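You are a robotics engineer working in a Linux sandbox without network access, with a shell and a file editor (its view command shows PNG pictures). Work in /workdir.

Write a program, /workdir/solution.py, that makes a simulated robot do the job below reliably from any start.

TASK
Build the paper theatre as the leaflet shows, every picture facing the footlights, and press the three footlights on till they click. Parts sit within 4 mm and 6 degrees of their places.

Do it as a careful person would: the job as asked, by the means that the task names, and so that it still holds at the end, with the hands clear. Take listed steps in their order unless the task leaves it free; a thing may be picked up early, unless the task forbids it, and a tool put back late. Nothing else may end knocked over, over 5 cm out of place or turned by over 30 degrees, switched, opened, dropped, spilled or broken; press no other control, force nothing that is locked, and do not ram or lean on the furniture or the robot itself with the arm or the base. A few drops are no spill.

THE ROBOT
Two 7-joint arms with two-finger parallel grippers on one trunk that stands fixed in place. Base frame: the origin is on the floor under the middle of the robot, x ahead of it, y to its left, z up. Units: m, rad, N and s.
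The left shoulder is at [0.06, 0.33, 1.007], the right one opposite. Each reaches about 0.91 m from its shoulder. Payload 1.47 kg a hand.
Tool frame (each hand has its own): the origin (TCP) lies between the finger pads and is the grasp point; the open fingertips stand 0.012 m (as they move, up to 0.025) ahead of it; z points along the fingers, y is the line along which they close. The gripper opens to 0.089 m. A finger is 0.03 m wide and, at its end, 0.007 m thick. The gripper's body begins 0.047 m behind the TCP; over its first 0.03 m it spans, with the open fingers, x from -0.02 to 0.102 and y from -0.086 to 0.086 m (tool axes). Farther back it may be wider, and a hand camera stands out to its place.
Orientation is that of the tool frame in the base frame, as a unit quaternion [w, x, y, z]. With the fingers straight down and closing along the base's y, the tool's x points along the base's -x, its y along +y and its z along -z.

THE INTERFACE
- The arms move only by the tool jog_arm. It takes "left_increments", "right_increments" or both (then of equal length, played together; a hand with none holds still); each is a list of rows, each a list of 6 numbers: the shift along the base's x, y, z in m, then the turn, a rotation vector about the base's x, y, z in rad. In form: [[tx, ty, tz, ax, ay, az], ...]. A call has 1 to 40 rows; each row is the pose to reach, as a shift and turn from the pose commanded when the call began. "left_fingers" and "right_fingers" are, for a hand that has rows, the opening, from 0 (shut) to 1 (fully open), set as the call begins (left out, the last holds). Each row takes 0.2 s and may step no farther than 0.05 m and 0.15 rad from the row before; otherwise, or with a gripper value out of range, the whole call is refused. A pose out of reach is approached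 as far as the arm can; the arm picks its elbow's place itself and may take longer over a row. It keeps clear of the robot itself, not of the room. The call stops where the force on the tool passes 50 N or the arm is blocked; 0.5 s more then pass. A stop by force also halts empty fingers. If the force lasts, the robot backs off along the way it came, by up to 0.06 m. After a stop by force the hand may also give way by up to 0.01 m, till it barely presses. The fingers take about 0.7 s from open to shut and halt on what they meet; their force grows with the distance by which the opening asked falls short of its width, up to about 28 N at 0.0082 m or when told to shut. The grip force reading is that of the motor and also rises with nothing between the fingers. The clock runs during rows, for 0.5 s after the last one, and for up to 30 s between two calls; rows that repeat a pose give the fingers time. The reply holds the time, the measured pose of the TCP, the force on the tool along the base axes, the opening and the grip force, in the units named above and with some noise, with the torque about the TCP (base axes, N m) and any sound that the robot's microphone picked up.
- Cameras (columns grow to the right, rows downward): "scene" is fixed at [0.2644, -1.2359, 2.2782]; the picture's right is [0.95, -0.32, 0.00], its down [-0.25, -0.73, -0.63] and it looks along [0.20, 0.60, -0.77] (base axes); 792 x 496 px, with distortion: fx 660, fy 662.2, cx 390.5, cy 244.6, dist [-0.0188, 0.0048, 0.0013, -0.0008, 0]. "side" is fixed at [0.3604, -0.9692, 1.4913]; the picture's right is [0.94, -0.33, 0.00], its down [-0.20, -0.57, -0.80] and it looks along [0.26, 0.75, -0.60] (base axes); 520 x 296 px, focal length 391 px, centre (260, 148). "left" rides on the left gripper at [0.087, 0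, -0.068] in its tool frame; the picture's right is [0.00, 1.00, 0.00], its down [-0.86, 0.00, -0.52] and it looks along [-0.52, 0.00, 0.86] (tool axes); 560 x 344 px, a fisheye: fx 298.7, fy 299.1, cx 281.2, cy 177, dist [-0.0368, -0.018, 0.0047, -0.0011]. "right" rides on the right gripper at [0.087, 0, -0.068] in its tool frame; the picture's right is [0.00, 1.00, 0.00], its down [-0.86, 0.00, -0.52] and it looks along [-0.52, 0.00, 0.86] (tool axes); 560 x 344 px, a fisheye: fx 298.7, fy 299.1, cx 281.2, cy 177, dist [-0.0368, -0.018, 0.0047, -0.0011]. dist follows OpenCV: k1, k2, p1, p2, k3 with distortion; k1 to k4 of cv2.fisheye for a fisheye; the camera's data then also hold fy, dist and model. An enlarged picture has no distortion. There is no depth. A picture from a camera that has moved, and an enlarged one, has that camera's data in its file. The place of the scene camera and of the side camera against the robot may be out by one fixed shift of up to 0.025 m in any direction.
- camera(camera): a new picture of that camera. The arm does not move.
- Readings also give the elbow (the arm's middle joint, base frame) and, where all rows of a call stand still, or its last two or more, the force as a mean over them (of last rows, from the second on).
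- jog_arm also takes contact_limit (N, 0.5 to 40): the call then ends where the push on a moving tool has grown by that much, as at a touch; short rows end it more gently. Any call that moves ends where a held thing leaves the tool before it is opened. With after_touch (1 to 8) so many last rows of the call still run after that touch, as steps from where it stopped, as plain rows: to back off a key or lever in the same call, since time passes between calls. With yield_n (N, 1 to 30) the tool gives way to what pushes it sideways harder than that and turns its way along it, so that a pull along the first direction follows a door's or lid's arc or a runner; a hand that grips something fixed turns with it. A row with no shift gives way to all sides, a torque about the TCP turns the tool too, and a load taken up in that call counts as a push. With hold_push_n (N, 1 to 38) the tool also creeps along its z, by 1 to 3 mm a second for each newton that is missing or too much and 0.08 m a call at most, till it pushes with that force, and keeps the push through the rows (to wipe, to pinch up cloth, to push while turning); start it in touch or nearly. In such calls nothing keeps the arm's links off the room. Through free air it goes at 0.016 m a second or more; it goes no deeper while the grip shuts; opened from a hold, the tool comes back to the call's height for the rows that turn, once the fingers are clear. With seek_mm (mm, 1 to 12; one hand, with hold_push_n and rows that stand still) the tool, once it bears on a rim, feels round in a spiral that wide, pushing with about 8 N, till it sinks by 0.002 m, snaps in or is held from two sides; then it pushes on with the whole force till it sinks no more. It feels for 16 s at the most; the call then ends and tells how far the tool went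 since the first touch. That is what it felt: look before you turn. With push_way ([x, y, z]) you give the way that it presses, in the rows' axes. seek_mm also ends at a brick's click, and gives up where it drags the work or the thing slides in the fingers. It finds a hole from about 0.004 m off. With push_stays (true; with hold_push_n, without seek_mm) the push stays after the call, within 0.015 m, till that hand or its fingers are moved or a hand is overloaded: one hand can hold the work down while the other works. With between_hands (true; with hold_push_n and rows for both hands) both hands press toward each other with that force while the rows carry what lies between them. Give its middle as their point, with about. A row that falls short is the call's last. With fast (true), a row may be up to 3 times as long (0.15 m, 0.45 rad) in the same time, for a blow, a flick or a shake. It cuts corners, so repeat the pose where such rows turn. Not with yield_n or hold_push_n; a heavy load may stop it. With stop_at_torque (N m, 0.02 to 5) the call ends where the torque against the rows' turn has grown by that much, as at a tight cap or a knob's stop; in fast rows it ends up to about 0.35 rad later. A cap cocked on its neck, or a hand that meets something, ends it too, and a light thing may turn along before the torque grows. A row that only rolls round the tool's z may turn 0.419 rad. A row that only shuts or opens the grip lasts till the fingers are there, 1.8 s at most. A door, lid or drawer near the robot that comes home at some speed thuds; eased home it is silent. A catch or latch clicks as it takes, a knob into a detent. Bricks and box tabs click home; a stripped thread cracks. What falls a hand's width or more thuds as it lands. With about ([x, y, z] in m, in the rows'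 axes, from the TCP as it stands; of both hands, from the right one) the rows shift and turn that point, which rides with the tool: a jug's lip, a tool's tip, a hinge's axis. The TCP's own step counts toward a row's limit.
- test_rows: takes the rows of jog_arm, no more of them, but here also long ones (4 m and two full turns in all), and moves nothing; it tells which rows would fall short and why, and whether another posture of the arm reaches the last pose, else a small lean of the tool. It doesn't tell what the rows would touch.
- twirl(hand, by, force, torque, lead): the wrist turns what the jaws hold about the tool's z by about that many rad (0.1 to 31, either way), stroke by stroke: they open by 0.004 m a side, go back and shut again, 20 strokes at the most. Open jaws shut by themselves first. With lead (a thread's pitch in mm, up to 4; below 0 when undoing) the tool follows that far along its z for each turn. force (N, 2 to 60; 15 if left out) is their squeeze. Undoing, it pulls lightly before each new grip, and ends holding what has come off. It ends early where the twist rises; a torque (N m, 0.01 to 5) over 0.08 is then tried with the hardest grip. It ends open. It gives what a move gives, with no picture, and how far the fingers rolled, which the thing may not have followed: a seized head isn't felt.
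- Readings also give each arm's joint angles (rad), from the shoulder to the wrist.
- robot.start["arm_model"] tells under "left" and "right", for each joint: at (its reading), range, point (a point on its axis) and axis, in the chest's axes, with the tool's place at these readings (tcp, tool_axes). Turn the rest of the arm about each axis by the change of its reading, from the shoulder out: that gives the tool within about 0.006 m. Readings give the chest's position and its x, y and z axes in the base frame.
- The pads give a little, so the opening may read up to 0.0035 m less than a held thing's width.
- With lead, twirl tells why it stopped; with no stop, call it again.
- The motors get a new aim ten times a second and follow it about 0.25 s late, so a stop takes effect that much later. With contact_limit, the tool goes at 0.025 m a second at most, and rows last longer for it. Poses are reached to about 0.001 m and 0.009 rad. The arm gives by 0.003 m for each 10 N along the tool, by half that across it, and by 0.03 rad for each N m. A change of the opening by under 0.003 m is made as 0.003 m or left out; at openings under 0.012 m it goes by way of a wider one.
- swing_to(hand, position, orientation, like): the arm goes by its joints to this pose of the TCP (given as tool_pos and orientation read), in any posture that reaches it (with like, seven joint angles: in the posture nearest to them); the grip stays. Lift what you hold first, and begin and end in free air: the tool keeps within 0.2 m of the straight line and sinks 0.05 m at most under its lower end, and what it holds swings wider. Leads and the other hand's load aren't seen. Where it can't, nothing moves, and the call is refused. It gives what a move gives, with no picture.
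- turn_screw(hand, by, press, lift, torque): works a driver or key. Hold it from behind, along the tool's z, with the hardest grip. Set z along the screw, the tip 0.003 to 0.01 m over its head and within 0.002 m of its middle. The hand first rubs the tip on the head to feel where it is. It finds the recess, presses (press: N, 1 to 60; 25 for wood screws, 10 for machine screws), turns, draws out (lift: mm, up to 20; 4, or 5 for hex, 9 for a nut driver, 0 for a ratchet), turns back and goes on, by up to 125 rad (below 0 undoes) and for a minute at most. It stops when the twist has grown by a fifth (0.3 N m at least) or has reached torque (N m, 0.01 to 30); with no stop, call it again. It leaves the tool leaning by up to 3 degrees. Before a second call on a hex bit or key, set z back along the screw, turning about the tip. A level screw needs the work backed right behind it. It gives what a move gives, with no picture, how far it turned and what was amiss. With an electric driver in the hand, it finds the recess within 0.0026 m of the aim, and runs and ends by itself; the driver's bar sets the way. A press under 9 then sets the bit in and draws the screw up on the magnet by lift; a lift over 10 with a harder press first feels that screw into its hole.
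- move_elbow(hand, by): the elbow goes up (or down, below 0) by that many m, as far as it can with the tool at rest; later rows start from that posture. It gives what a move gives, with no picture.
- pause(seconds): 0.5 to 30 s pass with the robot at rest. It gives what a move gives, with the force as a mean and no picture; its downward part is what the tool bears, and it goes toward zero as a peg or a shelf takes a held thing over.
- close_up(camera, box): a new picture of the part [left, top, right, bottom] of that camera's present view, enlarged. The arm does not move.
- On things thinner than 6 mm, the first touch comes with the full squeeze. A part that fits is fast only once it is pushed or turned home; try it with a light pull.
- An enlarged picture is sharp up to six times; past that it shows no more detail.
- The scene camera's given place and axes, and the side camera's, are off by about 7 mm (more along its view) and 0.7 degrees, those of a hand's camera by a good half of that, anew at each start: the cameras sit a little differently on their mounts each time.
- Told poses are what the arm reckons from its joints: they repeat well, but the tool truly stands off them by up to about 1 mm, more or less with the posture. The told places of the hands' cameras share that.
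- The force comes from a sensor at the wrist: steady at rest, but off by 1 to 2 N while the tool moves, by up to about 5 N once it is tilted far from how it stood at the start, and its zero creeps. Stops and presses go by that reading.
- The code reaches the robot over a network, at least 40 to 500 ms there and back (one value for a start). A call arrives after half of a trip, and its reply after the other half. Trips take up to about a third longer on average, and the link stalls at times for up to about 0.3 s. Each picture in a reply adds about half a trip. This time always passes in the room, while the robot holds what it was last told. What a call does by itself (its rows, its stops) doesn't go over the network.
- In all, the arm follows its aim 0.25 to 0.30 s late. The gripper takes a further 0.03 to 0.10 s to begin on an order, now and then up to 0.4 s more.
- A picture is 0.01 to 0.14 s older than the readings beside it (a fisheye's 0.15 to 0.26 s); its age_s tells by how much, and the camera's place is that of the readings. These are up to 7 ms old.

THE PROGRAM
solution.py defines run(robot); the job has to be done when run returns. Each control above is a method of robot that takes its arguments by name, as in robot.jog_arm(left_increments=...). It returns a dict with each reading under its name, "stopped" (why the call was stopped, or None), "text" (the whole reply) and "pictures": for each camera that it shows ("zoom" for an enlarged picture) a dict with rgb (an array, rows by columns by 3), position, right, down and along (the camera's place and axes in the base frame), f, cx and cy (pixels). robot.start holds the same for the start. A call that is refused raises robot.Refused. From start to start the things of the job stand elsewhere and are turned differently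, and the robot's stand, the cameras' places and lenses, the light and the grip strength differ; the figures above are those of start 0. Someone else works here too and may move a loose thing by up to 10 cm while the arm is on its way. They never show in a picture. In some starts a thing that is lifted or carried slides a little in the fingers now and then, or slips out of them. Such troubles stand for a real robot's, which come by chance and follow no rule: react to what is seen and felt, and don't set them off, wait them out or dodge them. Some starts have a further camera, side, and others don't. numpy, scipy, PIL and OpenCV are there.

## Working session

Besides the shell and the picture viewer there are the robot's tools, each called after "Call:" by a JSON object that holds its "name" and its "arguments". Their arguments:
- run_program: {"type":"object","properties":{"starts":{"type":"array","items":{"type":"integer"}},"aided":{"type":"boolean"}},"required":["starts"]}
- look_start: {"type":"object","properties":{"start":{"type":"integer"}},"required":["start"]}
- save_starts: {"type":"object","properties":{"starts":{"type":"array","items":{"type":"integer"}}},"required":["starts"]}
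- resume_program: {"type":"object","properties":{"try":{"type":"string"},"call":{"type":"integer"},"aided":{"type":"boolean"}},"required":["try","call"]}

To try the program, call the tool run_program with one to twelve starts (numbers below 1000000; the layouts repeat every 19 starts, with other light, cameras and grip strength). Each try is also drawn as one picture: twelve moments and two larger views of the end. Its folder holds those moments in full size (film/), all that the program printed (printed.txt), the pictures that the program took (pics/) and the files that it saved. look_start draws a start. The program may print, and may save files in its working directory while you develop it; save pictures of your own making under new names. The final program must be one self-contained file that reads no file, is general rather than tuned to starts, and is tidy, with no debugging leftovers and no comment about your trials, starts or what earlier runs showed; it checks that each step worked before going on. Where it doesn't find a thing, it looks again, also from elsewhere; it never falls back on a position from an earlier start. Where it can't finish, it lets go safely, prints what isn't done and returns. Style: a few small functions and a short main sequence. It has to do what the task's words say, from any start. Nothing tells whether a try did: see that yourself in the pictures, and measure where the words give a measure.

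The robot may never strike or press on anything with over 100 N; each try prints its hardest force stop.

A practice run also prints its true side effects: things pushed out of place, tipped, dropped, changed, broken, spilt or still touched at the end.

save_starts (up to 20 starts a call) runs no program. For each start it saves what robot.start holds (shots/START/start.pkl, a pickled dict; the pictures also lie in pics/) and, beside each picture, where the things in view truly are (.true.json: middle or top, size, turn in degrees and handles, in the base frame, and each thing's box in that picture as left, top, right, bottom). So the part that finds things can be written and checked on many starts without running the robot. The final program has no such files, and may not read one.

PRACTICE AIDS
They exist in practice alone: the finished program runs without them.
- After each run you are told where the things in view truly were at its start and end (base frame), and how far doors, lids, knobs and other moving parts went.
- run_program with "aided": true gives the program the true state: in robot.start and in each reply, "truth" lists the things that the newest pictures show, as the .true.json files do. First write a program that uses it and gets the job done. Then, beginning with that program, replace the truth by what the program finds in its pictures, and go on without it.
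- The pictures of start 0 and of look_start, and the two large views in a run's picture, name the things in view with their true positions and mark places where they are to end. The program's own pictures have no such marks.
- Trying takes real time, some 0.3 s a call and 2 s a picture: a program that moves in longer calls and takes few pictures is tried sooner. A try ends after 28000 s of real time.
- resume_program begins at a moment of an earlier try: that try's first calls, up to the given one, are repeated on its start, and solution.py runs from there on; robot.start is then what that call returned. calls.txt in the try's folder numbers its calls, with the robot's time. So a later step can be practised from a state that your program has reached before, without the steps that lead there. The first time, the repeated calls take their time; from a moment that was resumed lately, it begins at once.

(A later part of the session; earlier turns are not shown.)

Call:
{"name": "run_program", "arguments": {"starts": [103,225,270,231,258,245,278,262,265,247,229,213]}}

```text
start 103: the program ran to its end; ended at 1051 s after 514 calls; force stops 0; side effects: none; picture: runs/062_start103/film.png
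truly, at the start (base frame, m): theatre stage middle [0.551, -0.098, 0.758], turned -93.0 degrees; night sky backdrop middle [0.668, 0.185, 0.814], turned -90.0 degrees; pine cut-out middle [0.61, 0.26, 0.81], turned -90.0 degrees; pine cut-out middle [0.67, -0.445, 0.81], turned -90.0 degrees; cottage cut-out middle [0.545, -0.295, 0.782], turned -90.0 degrees; left oak cut-out middle [0.672, -0.377, 0.809], turned -90.0 degrees; right oak cut-out middle [0.608, 0.113, 0.809], turned -90.0 degrees; deer cut-out middle [0.545, 0.186, 0.785], turned -90.0 degrees; fern cut-out middle [0.545, 0.26, 0.77], turned -90.0 degrees; fern cut-out middle [0.545, -0.435, 0.77], turned -90.0 degrees; fox cut-out middle [0.545, 0.11, 0.774], turned -90.0 degrees; toadstool cut-out middle [0.545, -0.365, 0.769], turned -90.0 degrees; hare cut-out middle [0.49, 0.26, 0.773], turned -90.0 degrees; left curtain pillar middle [0.608, 0.183, 0.819], turned -90.0 degrees; right curtain pillar middle [0.672, -0.292, 0.819], turned -90.0 degrees; star crest middle [0.49, 0.155, 0.768], turned -90.0 degrees
truly, at the end (base frame, m): theatre stage middle [0.485, -0.09, 0.758], turned -90.0 degrees; night sky backdrop middle [0.553, -0.091, 0.825], turned -91.0 degrees; pine cut-out middle [0.527, -0.03, 0.821], turned -90.0 degrees; pine cut-out middle [0.526, -0.151, 0.821], turned -90.0 degrees; cottage cut-out middle [0.527, -0.086, 0.793], turned -90.0 degrees; left oak cut-out middle [0.501, -0.02, 0.82], turned -90.0 degrees; right oak cut-out middle [0.5, -0.16, 0.82], turned -91.0 degrees; deer cut-out middle [0.5, -0.116, 0.796], turned -90.0 degrees; fern cut-out middle [0.475, -0.03, 0.781], turned -90.0 degrees; fern cut-out middle [0.474, -0.15, 0.781], turned -90.0 degrees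; fox cut-out middle [0.475, -0.076, 0.785], turned -90.0 degrees; toadstool cut-out middle [0.449, -0.051, 0.78], turned -90.0 degrees; hare cut-out middle [0.449, -0.12, 0.784], turned -91.0 degrees; left curtain pillar middle [0.449, -0.003, 0.83], turned -90.0 degrees; right curtain pillar middle [0.448, -0.177, 0.83], turned -91.0 degrees; star crest middle [0.449, -0.09, 0.923], turned -91.0 degrees
Trouble with the right footlight: the fingers missed the right footlight
The theatre is built and its footlights are on.

start 225: the program ran to its end; ended at 986 s after 514 calls; force stops 0; side effects: none; picture: runs/062_start225/film.png
truly, at the start (base frame, m): theatre stage middle [0.635, -0.036, 0.758], turned 15.0 degrees; night sky backdrop middle [0.718, 0.235, 0.814], turned -90.0 degrees; pine cut-out middle [0.66, 0.31, 0.81], turned -90.0 degrees; pine cut-out middle [0.732, -0.419, 0.81], turned -88.0 degrees; cottage cut-out middle [0.603, -0.273, 0.782], turned -88.0 degrees; left oak cut-out middle [0.732, -0.351, 0.809], turned -88.0 degrees; right oak cut-out middle [0.658, 0.163, 0.809], turned -90.0 degrees; deer cut-out middle [0.595, 0.236, 0.785], turned -90.0 degrees; fern cut-out middle [0.595, 0.31, 0.77], turned -90.0 degrees; fern cut-out middle [0.607, -0.413, 0.77], turned -88.0 degrees; fox cut-out middle [0.595, 0.16, 0.774], turned -90.0 degrees; toadstool cut-out middle [0.605, -0.343, 0.769], turned -88.0 degrees; hare cut-out middle [0.54, 0.31, 0.773], turned -90.0 degrees; left curtain pillar middle [0.658, 0.233, 0.819], turned -90.0 degrees; right curtain pillar middle [0.729, -0.266, 0.819], turned -88.0 degrees; star crest middle [0.54, 0.205, 0.768], turned -90.0 degrees
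truly, at the end (base frame, m): theatre stage middle [0.534, -0.053, 0.758], turned -87.0 degrees; night sky backdrop middle [0.602, -0.05, 0.825], turned -87.0 degrees; pine cut-out middle [0.573, 0.009, 0.821], turned -87.0 degrees; pine cut-out middle [0.579, -0.112, 0.821], turned -87.0 degrees; cottage cut-out middle [0.575, -0.047, 0.793], turned -87.0 degrees; left oak cut-out middle [0.547, 0.017, 0.82], turned -87.0 degrees; right oak cut-out middle [0.553, -0.122, 0.82], turned -87.0 degrees; deer cut-out middle [0.551, -0.078, 0.796], turned -87.0 degrees; fern cut-out middle [0.521, 0.006, 0.781], turned -87.0 degrees; fern cut-out middle [0.527, -0.114, 0.781], turned -87.0 degrees; fox cut-out middle [0.523, -0.04, 0.785], turned -88.0 degrees; toadstool cut-out middle [0.496, -0.017, 0.78], turned -87.0 degrees; hare cut-out middle [0.499, -0.085, 0.784], turned -87.0 degrees; left curtain pillar middle [0.494, 0.032, 0.83], turned -87.0 degrees; right curtain pillar middle [0.502, -0.141, 0.83], turned -87.0 degrees; star crest middle [0.498, -0.055, 0.923], turned -87.0 degrees
Trouble with the toadstool: stopped in row 5 (right hand): the held thing left the tool; the commanded pose is now the measured one
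The theatre is built and its footlights are on.

start 270: the program ran to its end; ended at 848 s after 479 calls; force stops 0; side effects: none; picture: runs/062_start270/film.png
truly, at the start (base frame, m): theatre stage middle [0.71, -0.186, 0.758], turned -85.0 degrees; night sky backdrop middle [0.768, 0.085, 0.814], turned -90.0 degrees; pine cut-out middle [0.71, 0.16, 0.81], turned -90.0 degrees; pine cut-out middle [0.783, -0.554, 0.81], turned -87.0 degrees; cottage cut-out middle [0.651, -0.41, 0.782], turned -87.0 degrees; left oak cut-out middle [0.782, -0.486, 0.809], turned -87.0 degrees; right oak cut-out middle [0.708, 0.013, 0.809], turned -90.0 degrees; deer cut-out middle [0.645, 0.086, 0.785], turned -90.0 degrees; fern cut-out middle [0.645, 0.16, 0.77], turned -90.0 degrees; fern cut-out middle [0.658, -0.55, 0.77], turned -87.0 degrees; fox cut-out middle [0.645, 0.01, 0.774], turned -90.0 degrees; toadstool cut-out middle [0.655, -0.48, 0.769], turned -87.0 degrees; hare cut-out middle [0.59, 0.16, 0.773], turned -90.0 degrees; left curtain pillar middle [0.708, 0.083, 0.819], turned -90.0 degrees; right curtain pillar middle [0.778, -0.401, 0.819], turned -87.0 degrees; star crest middle [0.59, 0.055, 0.768], turned -90.0 degrees
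truly, at the end (base frame, m): theatre stage middle [0.601, -0.196, 0.758], turned -88.0 degrees; night sky backdrop middle [0.669, -0.195, 0.825], turned -88.0 degrees; pine cut-out middle [0.641, -0.135, 0.821], turned -88.0 degrees; pine cut-out middle [0.644, -0.255, 0.821], turned -89.0 degrees; cottage cut-out middle [0.642, -0.191, 0.793], turned -88.0 degrees; left oak cut-out middle [0.615, -0.126, 0.82], turned -88.0 degrees; right oak cut-out middle [0.619, -0.265, 0.82], turned -88.0 degrees; deer cut-out middle [0.617, -0.221, 0.796], turned -89.0 degrees; fern cut-out middle [0.589, -0.136, 0.781], turned -89.0 degrees; fern cut-out middle [0.592, -0.256, 0.781], turned -89.0 degrees; fox cut-out middle [0.59, -0.183, 0.785], turned -88.0 degrees; toadstool cut-out middle [0.564, -0.159, 0.78], turned -88.0 degrees; hare cut-out middle [0.566, -0.228, 0.784], turned -88.0 degrees; left curtain pillar middle [0.562, -0.11, 0.83], turned -88.0 degrees; right curtain pillar middle [0.567, -0.284, 0.83], turned -89.0 degrees; star crest middle [0.565, -0.198, 0.923], turned -89.0 degrees
The theatre is built and its footlights are on.

start 231: the program ran to its end; ended at 1089 s after 608 calls; force stops 0; side effects: none; picture: runs/062_start231/film.png
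truly, at the start (base frame, m): theatre stage middle [0.662, -0.15, 0.758], turned -85.0 degrees; night sky backdrop middle [0.768, 0.135, 0.814], turned -90.0 degrees; pine cut-out middle [0.71, 0.21, 0.81], turned -90.0 degrees; pine cut-out middle [0.781, -0.502, 0.81], turned -85.0 degrees; cottage cut-out middle [0.644, -0.363, 0.782], turned -85.0 degrees; left oak cut-out middle [0.777, -0.434, 0.809], turned -85.0 degrees; right oak cut-out middle [0.708, 0.063, 0.809], turned -90.0 degrees; deer cut-out middle [0.645, 0.136, 0.785], turned -90.0 degrees; fern cut-out middle [0.645, 0.21, 0.77], turned -90.0 degrees; fern cut-out middle [0.655, -0.502, 0.77], turned -85.0 degrees; fox cut-out middle [0.645, 0.06, 0.774], turned -90.0 degrees; toadstool cut-out middle [0.65, -0.433, 0.769], turned -85.0 degrees; hare cut-out middle [0.59, 0.21, 0.773], turned -90.0 degrees; left curtain pillar middle [0.708, 0.133, 0.819], turned -90.0 degrees; right curtain pillar middle [0.77, -0.35, 0.819], turned -85.0 degrees; star crest middle [0.59, 0.105, 0.768], turned -90.0 degrees
truly, at the end (base frame, m): theatre stage middle [0.59, -0.15, 0.758], turned -89.0 degrees; night sky backdrop middle [0.658, -0.148, 0.825], turned -89.0 degrees; pine cut-out middle [0.631, -0.089, 0.821], turned -89.0 degrees; pine cut-out middle [0.633, -0.209, 0.821], turned -89.0 degrees; cottage cut-out middle [0.632, -0.144, 0.793], turned -89.0 degrees; left oak cut-out middle [0.605, -0.08, 0.82], turned -89.0 degrees; right oak cut-out middle [0.607, -0.219, 0.82], turned -89.0 degrees; deer cut-out middle [0.606, -0.174, 0.796], turned -89.0 degrees; fern cut-out middle [0.579, -0.09, 0.781], turned -89.0 degrees; fern cut-out middle [0.581, -0.21, 0.781], turned -89.0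 degrees; fox cut-out middle [0.58, -0.136, 0.785], turned -89.0 degrees; toadstool cut-out middle [0.553, -0.112, 0.78], turned -89.0 degrees; hare cut-out middle [0.554, -0.181, 0.784], turned -89.0 degrees; left curtain pillar middle [0.552, -0.064, 0.83], turned -89.0 degrees; right curtain pillar middle [0.555, -0.237, 0.83], turned -89.0 degrees; star crest middle [0.554, -0.15, 0.923], turned -89.0 degrees
Trouble with the middle footlight: stopped in row 20 (right hand): the held thing left the tool; the commanded pose is now the measured one
Trouble with the middle footlight: the fingers missed the middle footlight
Trouble with the right footlight: the right footlight did not go on its pin
The theatre is built and its footlights are on.

start 258: the program ran to its end; ended at 1044 s after 512 calls; force stops 0; side effects: none; picture: runs/062_start258/film.png
truly, at the start (base frame, m): theatre stage middle [0.619, -0.046, 0.758], turned -94.0 degrees; night sky backdrop middle [0.726, 0.226, 0.814], turned -94.0 degrees; pine cut-out middle [0.673, 0.305, 0.81], turned -94.0 degrees; pine cut-out middle [0.725, -0.399, 0.81], turned -92.0 degrees; cottage cut-out middle [0.606, -0.244, 0.782], turned -92.0 degrees; left oak cut-out middle [0.729, -0.331, 0.809], turned -92.0 degrees; right oak cut-out middle [0.661, 0.158, 0.809], turned -94.0 degrees; deer cut-out middle [0.603, 0.235, 0.785], turned -94.0 degrees; fern cut-out middle [0.608, 0.309, 0.77], turned -94.0 degrees; fern cut-out middle [0.6, -0.384, 0.77], turned -92.0 degrees; fox cut-out middle [0.598, 0.16, 0.774], turned -94.0 degrees; toadstool cut-out middle [0.603, -0.314, 0.769], turned -92.0 degrees; hare cut-out middle [0.554, 0.313, 0.773], turned -94.0 degrees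; left curtain pillar middle [0.666, 0.228, 0.819], turned -94.0 degrees; right curtain pillar middle [0.733, -0.246, 0.819], turned -92.0 degrees; star crest middle [0.546, 0.209, 0.768], turned -94.0 degrees
truly, at the end (base frame, m): theatre stage middle [0.555, -0.038, 0.758], turned -90.0 degrees; night sky backdrop middle [0.623, -0.037, 0.825], turned -90.0 degrees; pine cut-out middle [0.597, 0.022, 0.821], turned -90.0 degrees; pine cut-out middle [0.597, -0.098, 0.821], turned -90.0 degrees; cottage cut-out middle [0.597, -0.032, 0.793], turned -90.0 degrees; left oak cut-out middle [0.571, 0.032, 0.82], turned -90.0 degrees; right oak cut-out middle [0.571, -0.107, 0.82], turned -90.0 degrees; deer cut-out middle [0.571, -0.063, 0.796], turned -90.0 degrees; fern cut-out middle [0.545, 0.023, 0.781], turned -90.0 degrees; fern cut-out middle [0.545, -0.097, 0.781], turned -90.0 degrees; fox cut-out middle [0.545, -0.024, 0.785], turned -90.0 degrees; toadstool cut-out middle [0.519, 0.001, 0.78], turned -90.0 degrees; hare cut-out middle [0.519, -0.068, 0.784], turned -90.0 degrees; left curtain pillar middle [0.519, 0.049, 0.83], turned -90.0 degrees; right curtain pillar middle [0.519, -0.124, 0.83], turned -90.0 degrees; star crest middle [0.519, -0.037, 0.923], turned -90.0 degrees
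Trouble with the beam: the fingers missed the beam
The theatre is built and its footlights are on.

start 245: the program ran to its end; ended at 811 s after 481 calls; force stops 0; side effects: none; picture: runs/062_start245/film.png
truly, at the start (base frame, m): theatre stage middle [0.58, -0.097, 0.758], turned -96.0 degrees; night sky backdrop middle [0.689, 0.175, 0.814], turned -90.0 degrees; pine cut-out middle [0.631, 0.25, 0.81], turned -90.0 degrees; pine cut-out middle [0.674, -0.473, 0.81], turned -93.0 degrees; cottage cut-out middle [0.556, -0.318, 0.782], turned -93.0 degrees; left oak cut-out middle [0.679, -0.406, 0.809], turned -93.0 degrees; right oak cut-out middle [0.628, 0.103, 0.809], turned -90.0 degrees; deer cut-out middle [0.565, 0.176, 0.785], turned -90.0 degrees; fern cut-out middle [0.566, 0.25, 0.77], turned -90.0 degrees; fern cut-out middle [0.55, -0.458, 0.77], turned -93.0 degrees; fox cut-out middle [0.565, 0.1, 0.774], turned -90.0 degrees; toadstool cut-out middle [0.553, -0.388, 0.769], turned -93.0 degrees; hare cut-out middle [0.511, 0.251, 0.773], turned -90.0 degrees; left curtain pillar middle [0.628, 0.173, 0.819], turned -90.0 degrees; right curtain pillar middle [0.683, -0.321, 0.819], turned -93.0 degrees; star crest middle [0.51, 0.146, 0.768], turned -90.0 degrees
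truly, at the end (base frame, m): theatre stage middle [0.496, -0.11, 0.758], turned -90.0 degrees; night sky backdrop middle [0.565, -0.111, 0.825], turned -90.0 degrees; pine cut-out middle [0.539, -0.051, 0.821], turned -90.0 degrees; pine cut-out middle [0.538, -0.171, 0.821], turned -90.0 degrees; cottage cut-out middle [0.538, -0.106, 0.793], turned -90.0 degrees; left oak cut-out middle [0.513, -0.041, 0.82], turned -90.0 degrees; right oak cut-out middle [0.512, -0.18, 0.82], turned -91.0 degrees; deer cut-out middle [0.512, -0.135, 0.796], turned -90.0 degrees; fern cut-out middle [0.487, -0.05, 0.781], turned -90.0 degrees; fern cut-out middle [0.486, -0.171, 0.781], turned -90.0 degrees; fox cut-out middle [0.487, -0.096, 0.785], turned -91.0 degrees; toadstool cut-out middle [0.461, -0.072, 0.78], turned -90.0 degrees; hare cut-out middle [0.46, -0.141, 0.784], turned -90.0 degrees; left curtain pillar middle [0.461, -0.024, 0.83], turned -91.0 degrees; right curtain pillar middle [0.46, -0.197, 0.83], turned -91.0 degrees; star crest middle [0.461, -0.11, 0.923], turned -91.0 degrees
The theatre is built and its footlights are on.

start 278: the program ran to its end; ended at 1139 s after 604 calls; force stops 0; side effects: none; picture: runs/062_start278/film.png
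truly, at the start (base frame, m): theatre stage middle [0.656, -0.086, 0.758], turned 164.0 degrees; night sky backdrop middle [0.768, 0.185, 0.814], turned -90.0 degrees; pine cut-out middle [0.71, 0.26, 0.81], turned -90.0 degrees; pine cut-out middle [0.773, -0.432, 0.81], turned -90.0 degrees; cottage cut-out middle [0.648, -0.282, 0.782], turned -90.0 degrees; left oak cut-out middle [0.775, -0.365, 0.809], turned -90.0 degrees; right oak cut-out middle [0.708, 0.113, 0.809], turned -90.0 degrees; deer cut-out middle [0.645, 0.186, 0.785], turned -90.0 degrees; fern cut-out middle [0.645, 0.26, 0.77], turned -90.0 degrees; fern cut-out middle [0.648, -0.422, 0.77], turned -90.0 degrees; fox cut-out middle [0.645, 0.11, 0.774], turned -90.0 degrees; toadstool cut-out middle [0.648, -0.352, 0.769], turned -90.0 degrees; hare cut-out middle [0.59, 0.26, 0.773], turned -90.0 degrees; left curtain pillar middle [0.708, 0.183, 0.819], turned -90.0 degrees; right curtain pillar middle [0.775, -0.28, 0.819], turned -90.0 degrees; star crest middle [0.59, 0.155, 0.768], turned -90.0 degrees
truly, at the end (base frame, m): theatre stage middle [0.592, -0.077, 0.758], turned -92.0 degrees; night sky backdrop middle [0.66, -0.08, 0.825], turned -92.0 degrees; pine cut-out middle [0.636, -0.018, 0.821], turned -92.0 degrees; pine cut-out middle [0.634, -0.139, 0.821], turned -92.0 degrees; cottage cut-out middle [0.634, -0.074, 0.793], turned -92.0 degrees; left oak cut-out middle [0.611, -0.008, 0.82], turned -92.0 degrees; right oak cut-out middle [0.605, -0.147, 0.82], turned -92.0 degrees; deer cut-out middle [0.607, -0.103, 0.796], turned -92.0 degrees; fern cut-out middle [0.584, -0.016, 0.781], turned -92.0 degrees; fern cut-out middle [0.579, -0.136, 0.781], turned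 -92.0 degrees; fox cut-out middle [0.583, -0.062, 0.785], turned -92.0 degrees; toadstool cut-out middle [0.558, -0.037, 0.78], turned -92.0 degrees; hare cut-out middle [0.555, -0.106, 0.784], turned -92.0 degrees; left curtain pillar middle [0.559, 0.012, 0.83], turned -92.0 degrees; right curtain pillar middle [0.552, -0.162, 0.83], turned -93.0 degrees; star crest middle [0.556, -0.076, 0.923], turned -92.0 degrees
Trouble with the right pine: stopped in row 5 (right hand): the held thing left the tool; the commanded pose is now the measured one
The theatre is built and its footlights are on.

start 262: the program ran to its end; ended at 898 s after 491 calls; force stops 0; side effects: none; picture: runs/062_start262/film.png
truly, at the start (base frame, m): theatre stage middle [0.701, -0.103, 0.758], turned -89.0 degrees; night sky backdrop middle [0.779, 0.182, 0.814], turned -89.0 degrees; pine cut-out middle [0.72, 0.256, 0.81], turned -89.0 degrees; pine cut-out middle [0.77, -0.445, 0.81], turned -90.0 degrees; cottage cut-out middle [0.645, -0.295, 0.782], turned -90.0 degrees; left oak cut-out middle [0.772, -0.377, 0.809], turned -90.0 degrees; right oak cut-out middle [0.72, 0.109, 0.809], turned -89.0 degrees; deer cut-out middle [0.656, 0.181, 0.785], turned -89.0 degrees; fern cut-out middle [0.655, 0.256, 0.77], turned -89.0 degrees; fern cut-out middle [0.645, -0.435, 0.77], turned -90.0 degrees; fox cut-out middle [0.656, 0.106, 0.774], turned -89.0 degrees; toadstool cut-out middle [0.645, -0.365, 0.769], turned -90.0 degrees; hare cut-out middle [0.6, 0.255, 0.773], turned -89.0 degrees; left curtain pillar middle [0.719, 0.179, 0.819], turned -89.0 degrees; right curtain pillar middle [0.772, -0.292, 0.819], turned -90.0 degrees; star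 crest middle [0.601, 0.15, 0.768], turned -89.0 degrees
truly, at the end (base frame, m): theatre stage middle [0.599, -0.088, 0.758], turned -89.0 degrees; night sky backdrop middle [0.668, -0.087, 0.825], turned -89.0 degrees; pine cut-out middle [0.64, -0.028, 0.821], turned -89.0 degrees; pine cut-out middle [0.642, -0.148, 0.821], turned -89.0 degrees; cottage cut-out middle [0.641, -0.083, 0.793], turned -89.0 degrees; left oak cut-out middle [0.615, -0.019, 0.82], turned -89.0 degrees; right oak cut-out middle [0.616, -0.158, 0.82], turned -89.0 degrees; deer cut-out middle [0.616, -0.113, 0.796], turned -89.0 degrees; fern cut-out middle [0.588, -0.028, 0.781], turned -89.0 degrees; fern cut-out middle [0.59, -0.149, 0.781], turned -89.0 degrees; fox cut-out middle [0.589, -0.074, 0.785], turned -89.0 degrees; toadstool cut-out middle [0.563, -0.051, 0.78], turned -89.0 degrees; hare cut-out middle [0.564, -0.119, 0.784], turned -89.0 degrees; left curtain pillar middle [0.562, -0.002, 0.83], turned -89.0 degrees; right curtain pillar middle [0.565, -0.176, 0.83], turned -89.0 degrees; star crest middle [0.564, -0.088, 0.923], turned -89.0 degrees
The theatre is built and its footlights are on.

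start 265: the program ran to its end; ended at 1069 s after 608 calls; force stops 0; side effects: none; picture: runs/062_start265/film.png
truly, at the start (base frame, m): theatre stage middle [0.651, -0.131, 0.758], turned -93.0 degrees; night sky backdrop middle [0.768, 0.135, 0.814], turned -90.0 degrees; pine cut-out middle [0.71, 0.21, 0.81], turned -90.0 degrees; pine cut-out middle [0.783, -0.476, 0.81], turned -83.0 degrees; cottage cut-out middle [0.64, -0.343, 0.782], turned -83.0 degrees; left oak cut-out middle [0.776, -0.409, 0.809], turned -83.0 degrees; right oak cut-out middle [0.708, 0.063, 0.809], turned -90.0 degrees; deer cut-out middle [0.645, 0.136, 0.785], turned -90.0 degrees; fern cut-out middle [0.645, 0.21, 0.77], turned -90.0 degrees; fern cut-out middle [0.658, -0.482, 0.77], turned -83.0 degrees; fox cut-out middle [0.645, 0.06, 0.774], turned -90.0 degrees; toadstool cut-out middle [0.649, -0.413, 0.769], turned -83.0 degrees; hare cut-out middle [0.59, 0.21, 0.773], turned -90.0 degrees; left curtain pillar middle [0.708, 0.133, 0.819], turned -90.0 degrees; right curtain pillar middle [0.766, -0.325, 0.819], turned -83.0 degrees; star crest middle [0.59, 0.105, 0.768], turned -90.0 degrees
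truly, at the end (base frame, m): theatre stage middle [0.586, -0.14, 0.758], turned -90.0 degrees; night sky backdrop middle [0.654, -0.139, 0.825], turned -90.0 degrees; pine cut-out middle [0.628, -0.08, 0.821], turned -90.0 degrees; pine cut-out middle [0.628, -0.2, 0.821], turned -90.0 degrees; cottage cut-out middle [0.628, -0.135, 0.793], turned -90.0 degrees; left oak cut-out middle [0.602, -0.071, 0.82], turned -90.0 degrees; right oak cut-out middle [0.599, -0.209, 0.82], turned -90.0 degrees; deer cut-out middle [0.602, -0.165, 0.796], turned -90.0 degrees; fern cut-out middle [0.576, -0.079, 0.781], turned -90.0 degrees; fern cut-out middle [0.576, -0.2, 0.781], turned -90.0 degrees; fox cut-out middle [0.576, -0.125, 0.785], turned -90.0 degrees; toadstool cut-out middle [0.55, -0.101, 0.78], turned -90.0 degrees; hare cut-out middle [0.55, -0.17, 0.784], turned -90.0 degrees; left curtain pillar middle [0.55, -0.053, 0.83], turned -90.0 degrees; right curtain pillar middle [0.55, -0.226, 0.83], turned -90.0 degrees; star crest middle [0.55, -0.14, 0.923], turned -90.0 degrees
Trouble with the left footlight: the left footlight did not go on its pin
Trouble with the right footlight: the right footlight did not go on its pin
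The theatre is built and its footlights are on.

start 247: the program ran to its end; ended at 1165 s after 566 calls; force stops 0; side effects: none; picture: runs/062_start247/film.png
truly, at the start (base frame, m): theatre stage middle [0.693, -0.146, 0.758], turned 90.0 degrees; night sky backdrop middle [0.779, 0.136, 0.814], turned -90.0 degrees; pine cut-out middle [0.72, 0.21, 0.81], turned -90.0 degrees; pine cut-out middle [0.783, -0.497, 0.81], turned -80.0 degrees; cottage cut-out middle [0.635, -0.37, 0.782], turned -80.0 degrees; left oak cut-out middle [0.774, -0.43, 0.809], turned -80.0 degrees; right oak cut-out middle [0.72, 0.063, 0.809], turned -90.0 degrees; deer cut-out middle [0.656, 0.135, 0.785], turned -90.0 degrees; fern cut-out middle [0.655, 0.21, 0.77], turned -90.0 degrees; fern cut-out middle [0.658, -0.508, 0.77], turned -80.0 degrees; fox cut-out middle [0.656, 0.06, 0.774], turned -90.0 degrees; toadstool cut-out middle [0.647, -0.439, 0.769], turned -80.0 degrees; hare cut-out middle [0.6, 0.209, 0.773], turned -90.0 degrees; left curtain pillar middle [0.719, 0.133, 0.819], turned -90.0 degrees; right curtain pillar middle [0.76, -0.346, 0.819], turned -80.0 degrees; star crest middle [0.601, 0.104, 0.768], turned -90.0 degrees
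truly, at the end (base frame, m): theatre stage middle [0.584, -0.157, 0.758], turned -90.0 degrees; night sky backdrop middle [0.652, -0.157, 0.825], turned -90.0 degrees; pine cut-out middle [0.626, -0.097, 0.821], turned -90.0 degrees; pine cut-out middle [0.627, -0.217, 0.821], turned -90.0 degrees; cottage cut-out middle [0.626, -0.152, 0.793], turned -90.0 degrees; left oak cut-out middle [0.6, -0.088, 0.82], turned -90.0 degrees; right oak cut-out middle [0.601, -0.227, 0.82], turned -90.0 degrees; deer cut-out middle [0.6, -0.182, 0.796], turned -90.0 degrees; fern cut-out middle [0.574, -0.097, 0.781], turned -90.0 degrees; fern cut-out middle [0.574, -0.217, 0.781], turned -90.0 degrees; fox cut-out middle [0.574, -0.143, 0.785], turned -90.0 degrees; toadstool cut-out middle [0.548, -0.119, 0.78], turned -90.0 degrees; hare cut-out middle [0.548, -0.188, 0.784], turned -90.0 degrees; left curtain pillar middle [0.551, -0.071, 0.83], turned -90.0 degrees; right curtain pillar middle [0.552, -0.244, 0.83], turned -90.0 degrees; star crest middle [0.556, -0.158, 0.923], turned -90.0 degrees
Gave up: the pillars lean. Not put in: none.

start 229: the program ran to its end; ended at 2042 s after 1025 calls; force stops 0; side effects: none; picture: runs/062_start229/film.png
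truly, at the start (base frame, m): theatre stage middle [0.665, -0.128, 0.758], turned 88.0 degrees; night sky backdrop middle [0.768, 0.135, 0.814], turned -90.0 degrees; pine cut-out middle [0.71, 0.21, 0.81], turned -90.0 degrees; pine cut-out middle [0.788, -0.469, 0.81], turned -83.0 degrees; cottage cut-out middle [0.645, -0.336, 0.782], turned -83.0 degrees; left oak cut-out middle [0.781, -0.401, 0.809], turned -83.0 degrees; right oak cut-out middle [0.708, 0.063, 0.809], turned -90.0 degrees; deer cut-out middle [0.645, 0.136, 0.785], turned -90.0 degrees; fern cut-out middle [0.645, 0.21, 0.77], turned -90.0 degrees; fern cut-out middle [0.663, -0.475, 0.77], turned -83.0 degrees; fox cut-out middle [0.645, 0.06, 0.774], turned -90.0 degrees; toadstool cut-out middle [0.654, -0.405, 0.769], turned -83.0 degrees; hare cut-out middle [0.59, 0.21, 0.773], turned -90.0 degrees; left curtain pillar middle [0.708, 0.133, 0.819], turned -90.0 degrees; right curtain pillar middle [0.771, -0.317, 0.819], turned -83.0 degrees; star crest middle [0.59, 0.105, 0.768], turned -90.0 degrees
truly, at the end (base frame, m): theatre stage middle [0.597, -0.134, 0.758], turned -89.0 degrees; night sky backdrop middle [0.668, -0.134, 0.825], turned -89.0 degrees; pine cut-out middle [0.638, -0.074, 0.821], turned -90.0 degrees; pine cut-out middle [0.639, -0.195, 0.821], turned -89.0 degrees; cottage cut-out middle [0.639, -0.13, 0.793], turned -89.0 degrees; left oak cut-out middle [0.612, -0.065, 0.82], turned -89.0 degrees; right oak cut-out middle [0.613, -0.204, 0.82], turned -89.0 degrees; deer cut-out middle [0.613, -0.159, 0.796], turned -90.0 degrees; fern cut-out middle [0.586, -0.074, 0.781], turned -90.0 degrees; fern cut-out middle [0.587, -0.195, 0.781], turned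 -89.0 degrees; fox cut-out middle [0.587, -0.121, 0.785], turned -89.0 degrees; toadstool cut-out middle [0.561, -0.097, 0.78], turned -90.0 degrees; hare cut-out middle [0.561, -0.165, 0.784], turned -90.0 degrees; left curtain pillar middle [0.56, -0.048, 0.83], turned -89.0 degrees; right curtain pillar middle [0.562, -0.221, 0.83], turned -90.0 degrees; star crest middle [0.59, 0.105, 0.768], turned -90.0 degrees
Trouble with the right oak: stopped in row 5 (left hand): the held thing left the tool; the commanded pose is now the measured one
Trouble with the right oak: stopped in row 13 (left hand): the held thing left the tool; the commanded pose is now the measured one
Trouble with the hare: stopped in row 5 (left hand): the held thing left the tool; the commanded pose is now the measured one
Trouble with the beam: stopped in row 5 (right hand): the held thing left the tool; the commanded pose is now the measured one
Trouble with the beam: the beam does not go in
Trouble with the beam: the beam does not go in
Trouble with the beam: the beam does not go in
Trouble with the beam: the beam does not go in
Trouble with the beam: the beam does not go in
Gave up: the beam could not be put in. Not put in: beam, crest, left footlight, middle footlight, right footlight.

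start 213: the program ran to its end; ended at 911 s after 519 calls; force stops 0; side effects: none; picture: runs/062_start213/film.png
truly, at the start (base frame, m): theatre stage middle [0.71, -0.186, 0.758], turned -85.0 degrees; night sky backdrop middle [0.768, 0.085, 0.814], turned -90.0 degrees; pine cut-out middle [0.71, 0.16, 0.81], turned -90.0 degrees; pine cut-out middle [0.783, -0.554, 0.81], turned -87.0 degrees; cottage cut-out middle [0.651, -0.41, 0.782], turned -87.0 degrees; left oak cut-out middle [0.782, -0.486, 0.809], turned -87.0 degrees; right oak cut-out middle [0.708, 0.013, 0.809], turned -90.0 degrees; deer cut-out middle [0.645, 0.086, 0.785], turned -90.0 degrees; fern cut-out middle [0.645, 0.16, 0.77], turned -90.0 degrees; fern cut-out middle [0.658, -0.55, 0.77], turned -87.0 degrees; fox cut-out middle [0.645, 0.01, 0.774], turned -90.0 degrees; toadstool cut-out middle [0.655, -0.48, 0.769], turned -87.0 degrees; hare cut-out middle [0.59, 0.16, 0.773], turned -90.0 degrees; left curtain pillar middle [0.708, 0.083, 0.819], turned -90.0 degrees; right curtain pillar middle [0.778, -0.401, 0.819], turned -87.0 degrees; star crest middle [0.59, 0.055, 0.768], turned -90.0 degrees
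truly, at the end (base frame, m): theatre stage middle [0.6, -0.197, 0.758], turned -90.0 degrees; night sky backdrop middle [0.67, -0.196, 0.825], turned -90.0 degrees; pine cut-out middle [0.642, -0.137, 0.821], turned -90.0 degrees; pine cut-out middle [0.642, -0.257, 0.821], turned -90.0 degrees; cottage cut-out middle [0.642, -0.192, 0.793], turned -90.0 degrees; left oak cut-out middle [0.615, -0.128, 0.82], turned -90.0 degrees; right oak cut-out middle [0.616, -0.266, 0.82], turned -90.0 degrees; deer cut-out middle [0.616, -0.222, 0.796], turned -90.0 degrees; fern cut-out middle [0.589, -0.137, 0.781], turned -90.0 degrees; fern cut-out middle [0.59, -0.257, 0.781], turned -90.0 degrees; fox cut-out middle [0.59, -0.184, 0.785], turned -90.0 degrees; toadstool cut-out middle [0.564, -0.159, 0.78], turned -90.0 degrees; hare cut-out middle [0.564, -0.228, 0.784], turned -90.0 degrees; left curtain pillar middle [0.564, -0.111, 0.83], turned -90.0 degrees; right curtain pillar middle [0.564, -0.284, 0.83], turned -90.0 degrees; star crest middle [0.564, -0.197, 0.923], turned -90.0 degrees
Trouble with the crest: stopped in row 5 (left hand): the held thing left the tool; the commanded pose is now the measured one
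The theatre is built and its footlights are on.
```

```bash
cd /workdir && cat mk.sh && wc -l src/* && cat tab.py lg2.sh ed.py
```

```text
#!/bin/bash
# mk.sh [job file] : development build; "mk.sh final" leaves out the hooks
cd /workdir
if [ "$1" = final ]; then cat src/[1-8][0-9]_*.py | grep -v '^ *log(' | python3 -c "import sys;print(sys.stdin.read().rstrip())" > solution.py
else cat src/[1-8][0-9]_*.py $1 src/90_debug.py > solution.py; fi
python3 -m py_compile solution.py && wc -l solution.py
   83 src/10_head.py
  247 src/20_art.py
  133 src/30_see.py
  147 src/35_seek.py
  213 src/40_hand.py
  107 src/45_grips.py
  183 src/50_job.py
  236 src/60_cards.py
  282 src/70_recover.py
   64 src/80_main.py
   83 src/90_debug.py
   60 src/vis0.py
 1838 total
import sys,glob,re
# only what is unusual; -a shows all
A='-a' in sys.argv; args=[a for a in sys.argv[1:] if a!='-a']
for d in sorted(glob.glob('/workdir/runs/%03d_*'%int(args[0]))):
    s=d.split('start')[-1]
    if len(args)>1 and s not in args[1:]: continue
    print('\n--- %s (L%d)'%(s,int(s)%19),end=''); part='setup'; shown=None; ins=0
    def out(t):
        global shown
        if shown!=part: print('\n  %s:'%part,end=''); shown=part
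        print(' '+t,end='')
    for l in open(d+'/log.txt'):
        k=l.split(' ')[0]; m=re.search(r'\[.*\]',l); x=eval(m[0]) if m and k in('OWN','HELD','IN','SEATED','GRIP','PORTAL') else None
        if k=='=====': part=l[6:-1]; ins=0
        elif k=='OWN' and not x: out('own None')
        elif k in('HELD','SEATED'):
            sc=float(l.split(' [')[0].split()[-1]); lim=3 if k=='HELD' else 1.6
            if A or sc<0.56 or max(map(abs,x[:3]))>lim or abs(x[4])>lim: out('%s %.2f %.1f,%.1f,%.1f r%.1f'%(k[0],sc,*x[:3],x[4]))
        elif k=='GRIP' and max(map(abs,x[:3]))>2: out('GRIP %.1f,%.1f,%.1f'%tuple(x[:3]))
        elif k=='IN':
            ins+=1
            if A or ins>2 or ins==2 and x[2]>2: out('IN %.1f,%.1f,%.1f'%tuple(x[:3]) if A else 'i%.0f'%x[2])
        elif k=='PORTAL': out('PORTAL %.1f,%.1f r%.1f'%(x[0],x[1],x[5]) if x else 'PORTAL None')
        elif k=='LEAN' and (A or max(abs(float(a)) for a in re.findall(r'-?\d+\.\d+(?:e-\d+)?',l))>1.1): out('LEAN '+' '.join('%.2f'%float(a) for a in re.findall(r'-?\d+\.\d+(?:e-\d+)?',l)))
        elif k in('PRINT','NOTE'): out('! '+re.sub(r'\.(?=[ \]])','',re.sub(r' +',' ',re.sub('Trouble with the .*?: ','T:',l[len(k)+1:-1])))[:110])
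        elif k=='PUSHED' and 'False' in l: out('P'+l[7:-1].replace(' ',''))
        elif k=='real': out(l.strip())
        elif 'TEXT' in l and re.search('left the tool|passed its|thud|other arm|crack',l): out('<'+l.strip()[5:110]+'>')
print()
#!/bin/bash
# run start from to
awk -v a=$3 -v b=$4 '/^  #[0-9]+ /{n=substr($1,2)+0} n>=a&&n<=b{print}' runs/$(printf %03d $1)_start$2/log.txt | grep -v "fit v\|match v" | sed 's/<genexpr>.//; s/try_swing.swing.//; s/ t[0-9.]* / /; s/, / /g; s/\/retrieve//' | if [ "$5" = q ]; then cat; else sed 's/ q \[.*\]//'; fi | cut -c1-170
def sub(f,*pairs):
    import glob
    f=glob.glob('/workdir/src/%s*'%f)[0]; s=open(f).read()
    for a,b in zip(pairs[::2],pairs[1::2]):
        assert a in s,a
        s=s.replace(a,b)
    open(f,'w').write(s)
def between(f,a,b,new):
    import glob
    f=glob.glob('/workdir/src/%s*'%f)[0]; s=open(f).read(); i=s.index(a); j=s.index(b,i) if b else len(s)
    open(f,'w').write(s[:i]+new+s[j:])
```

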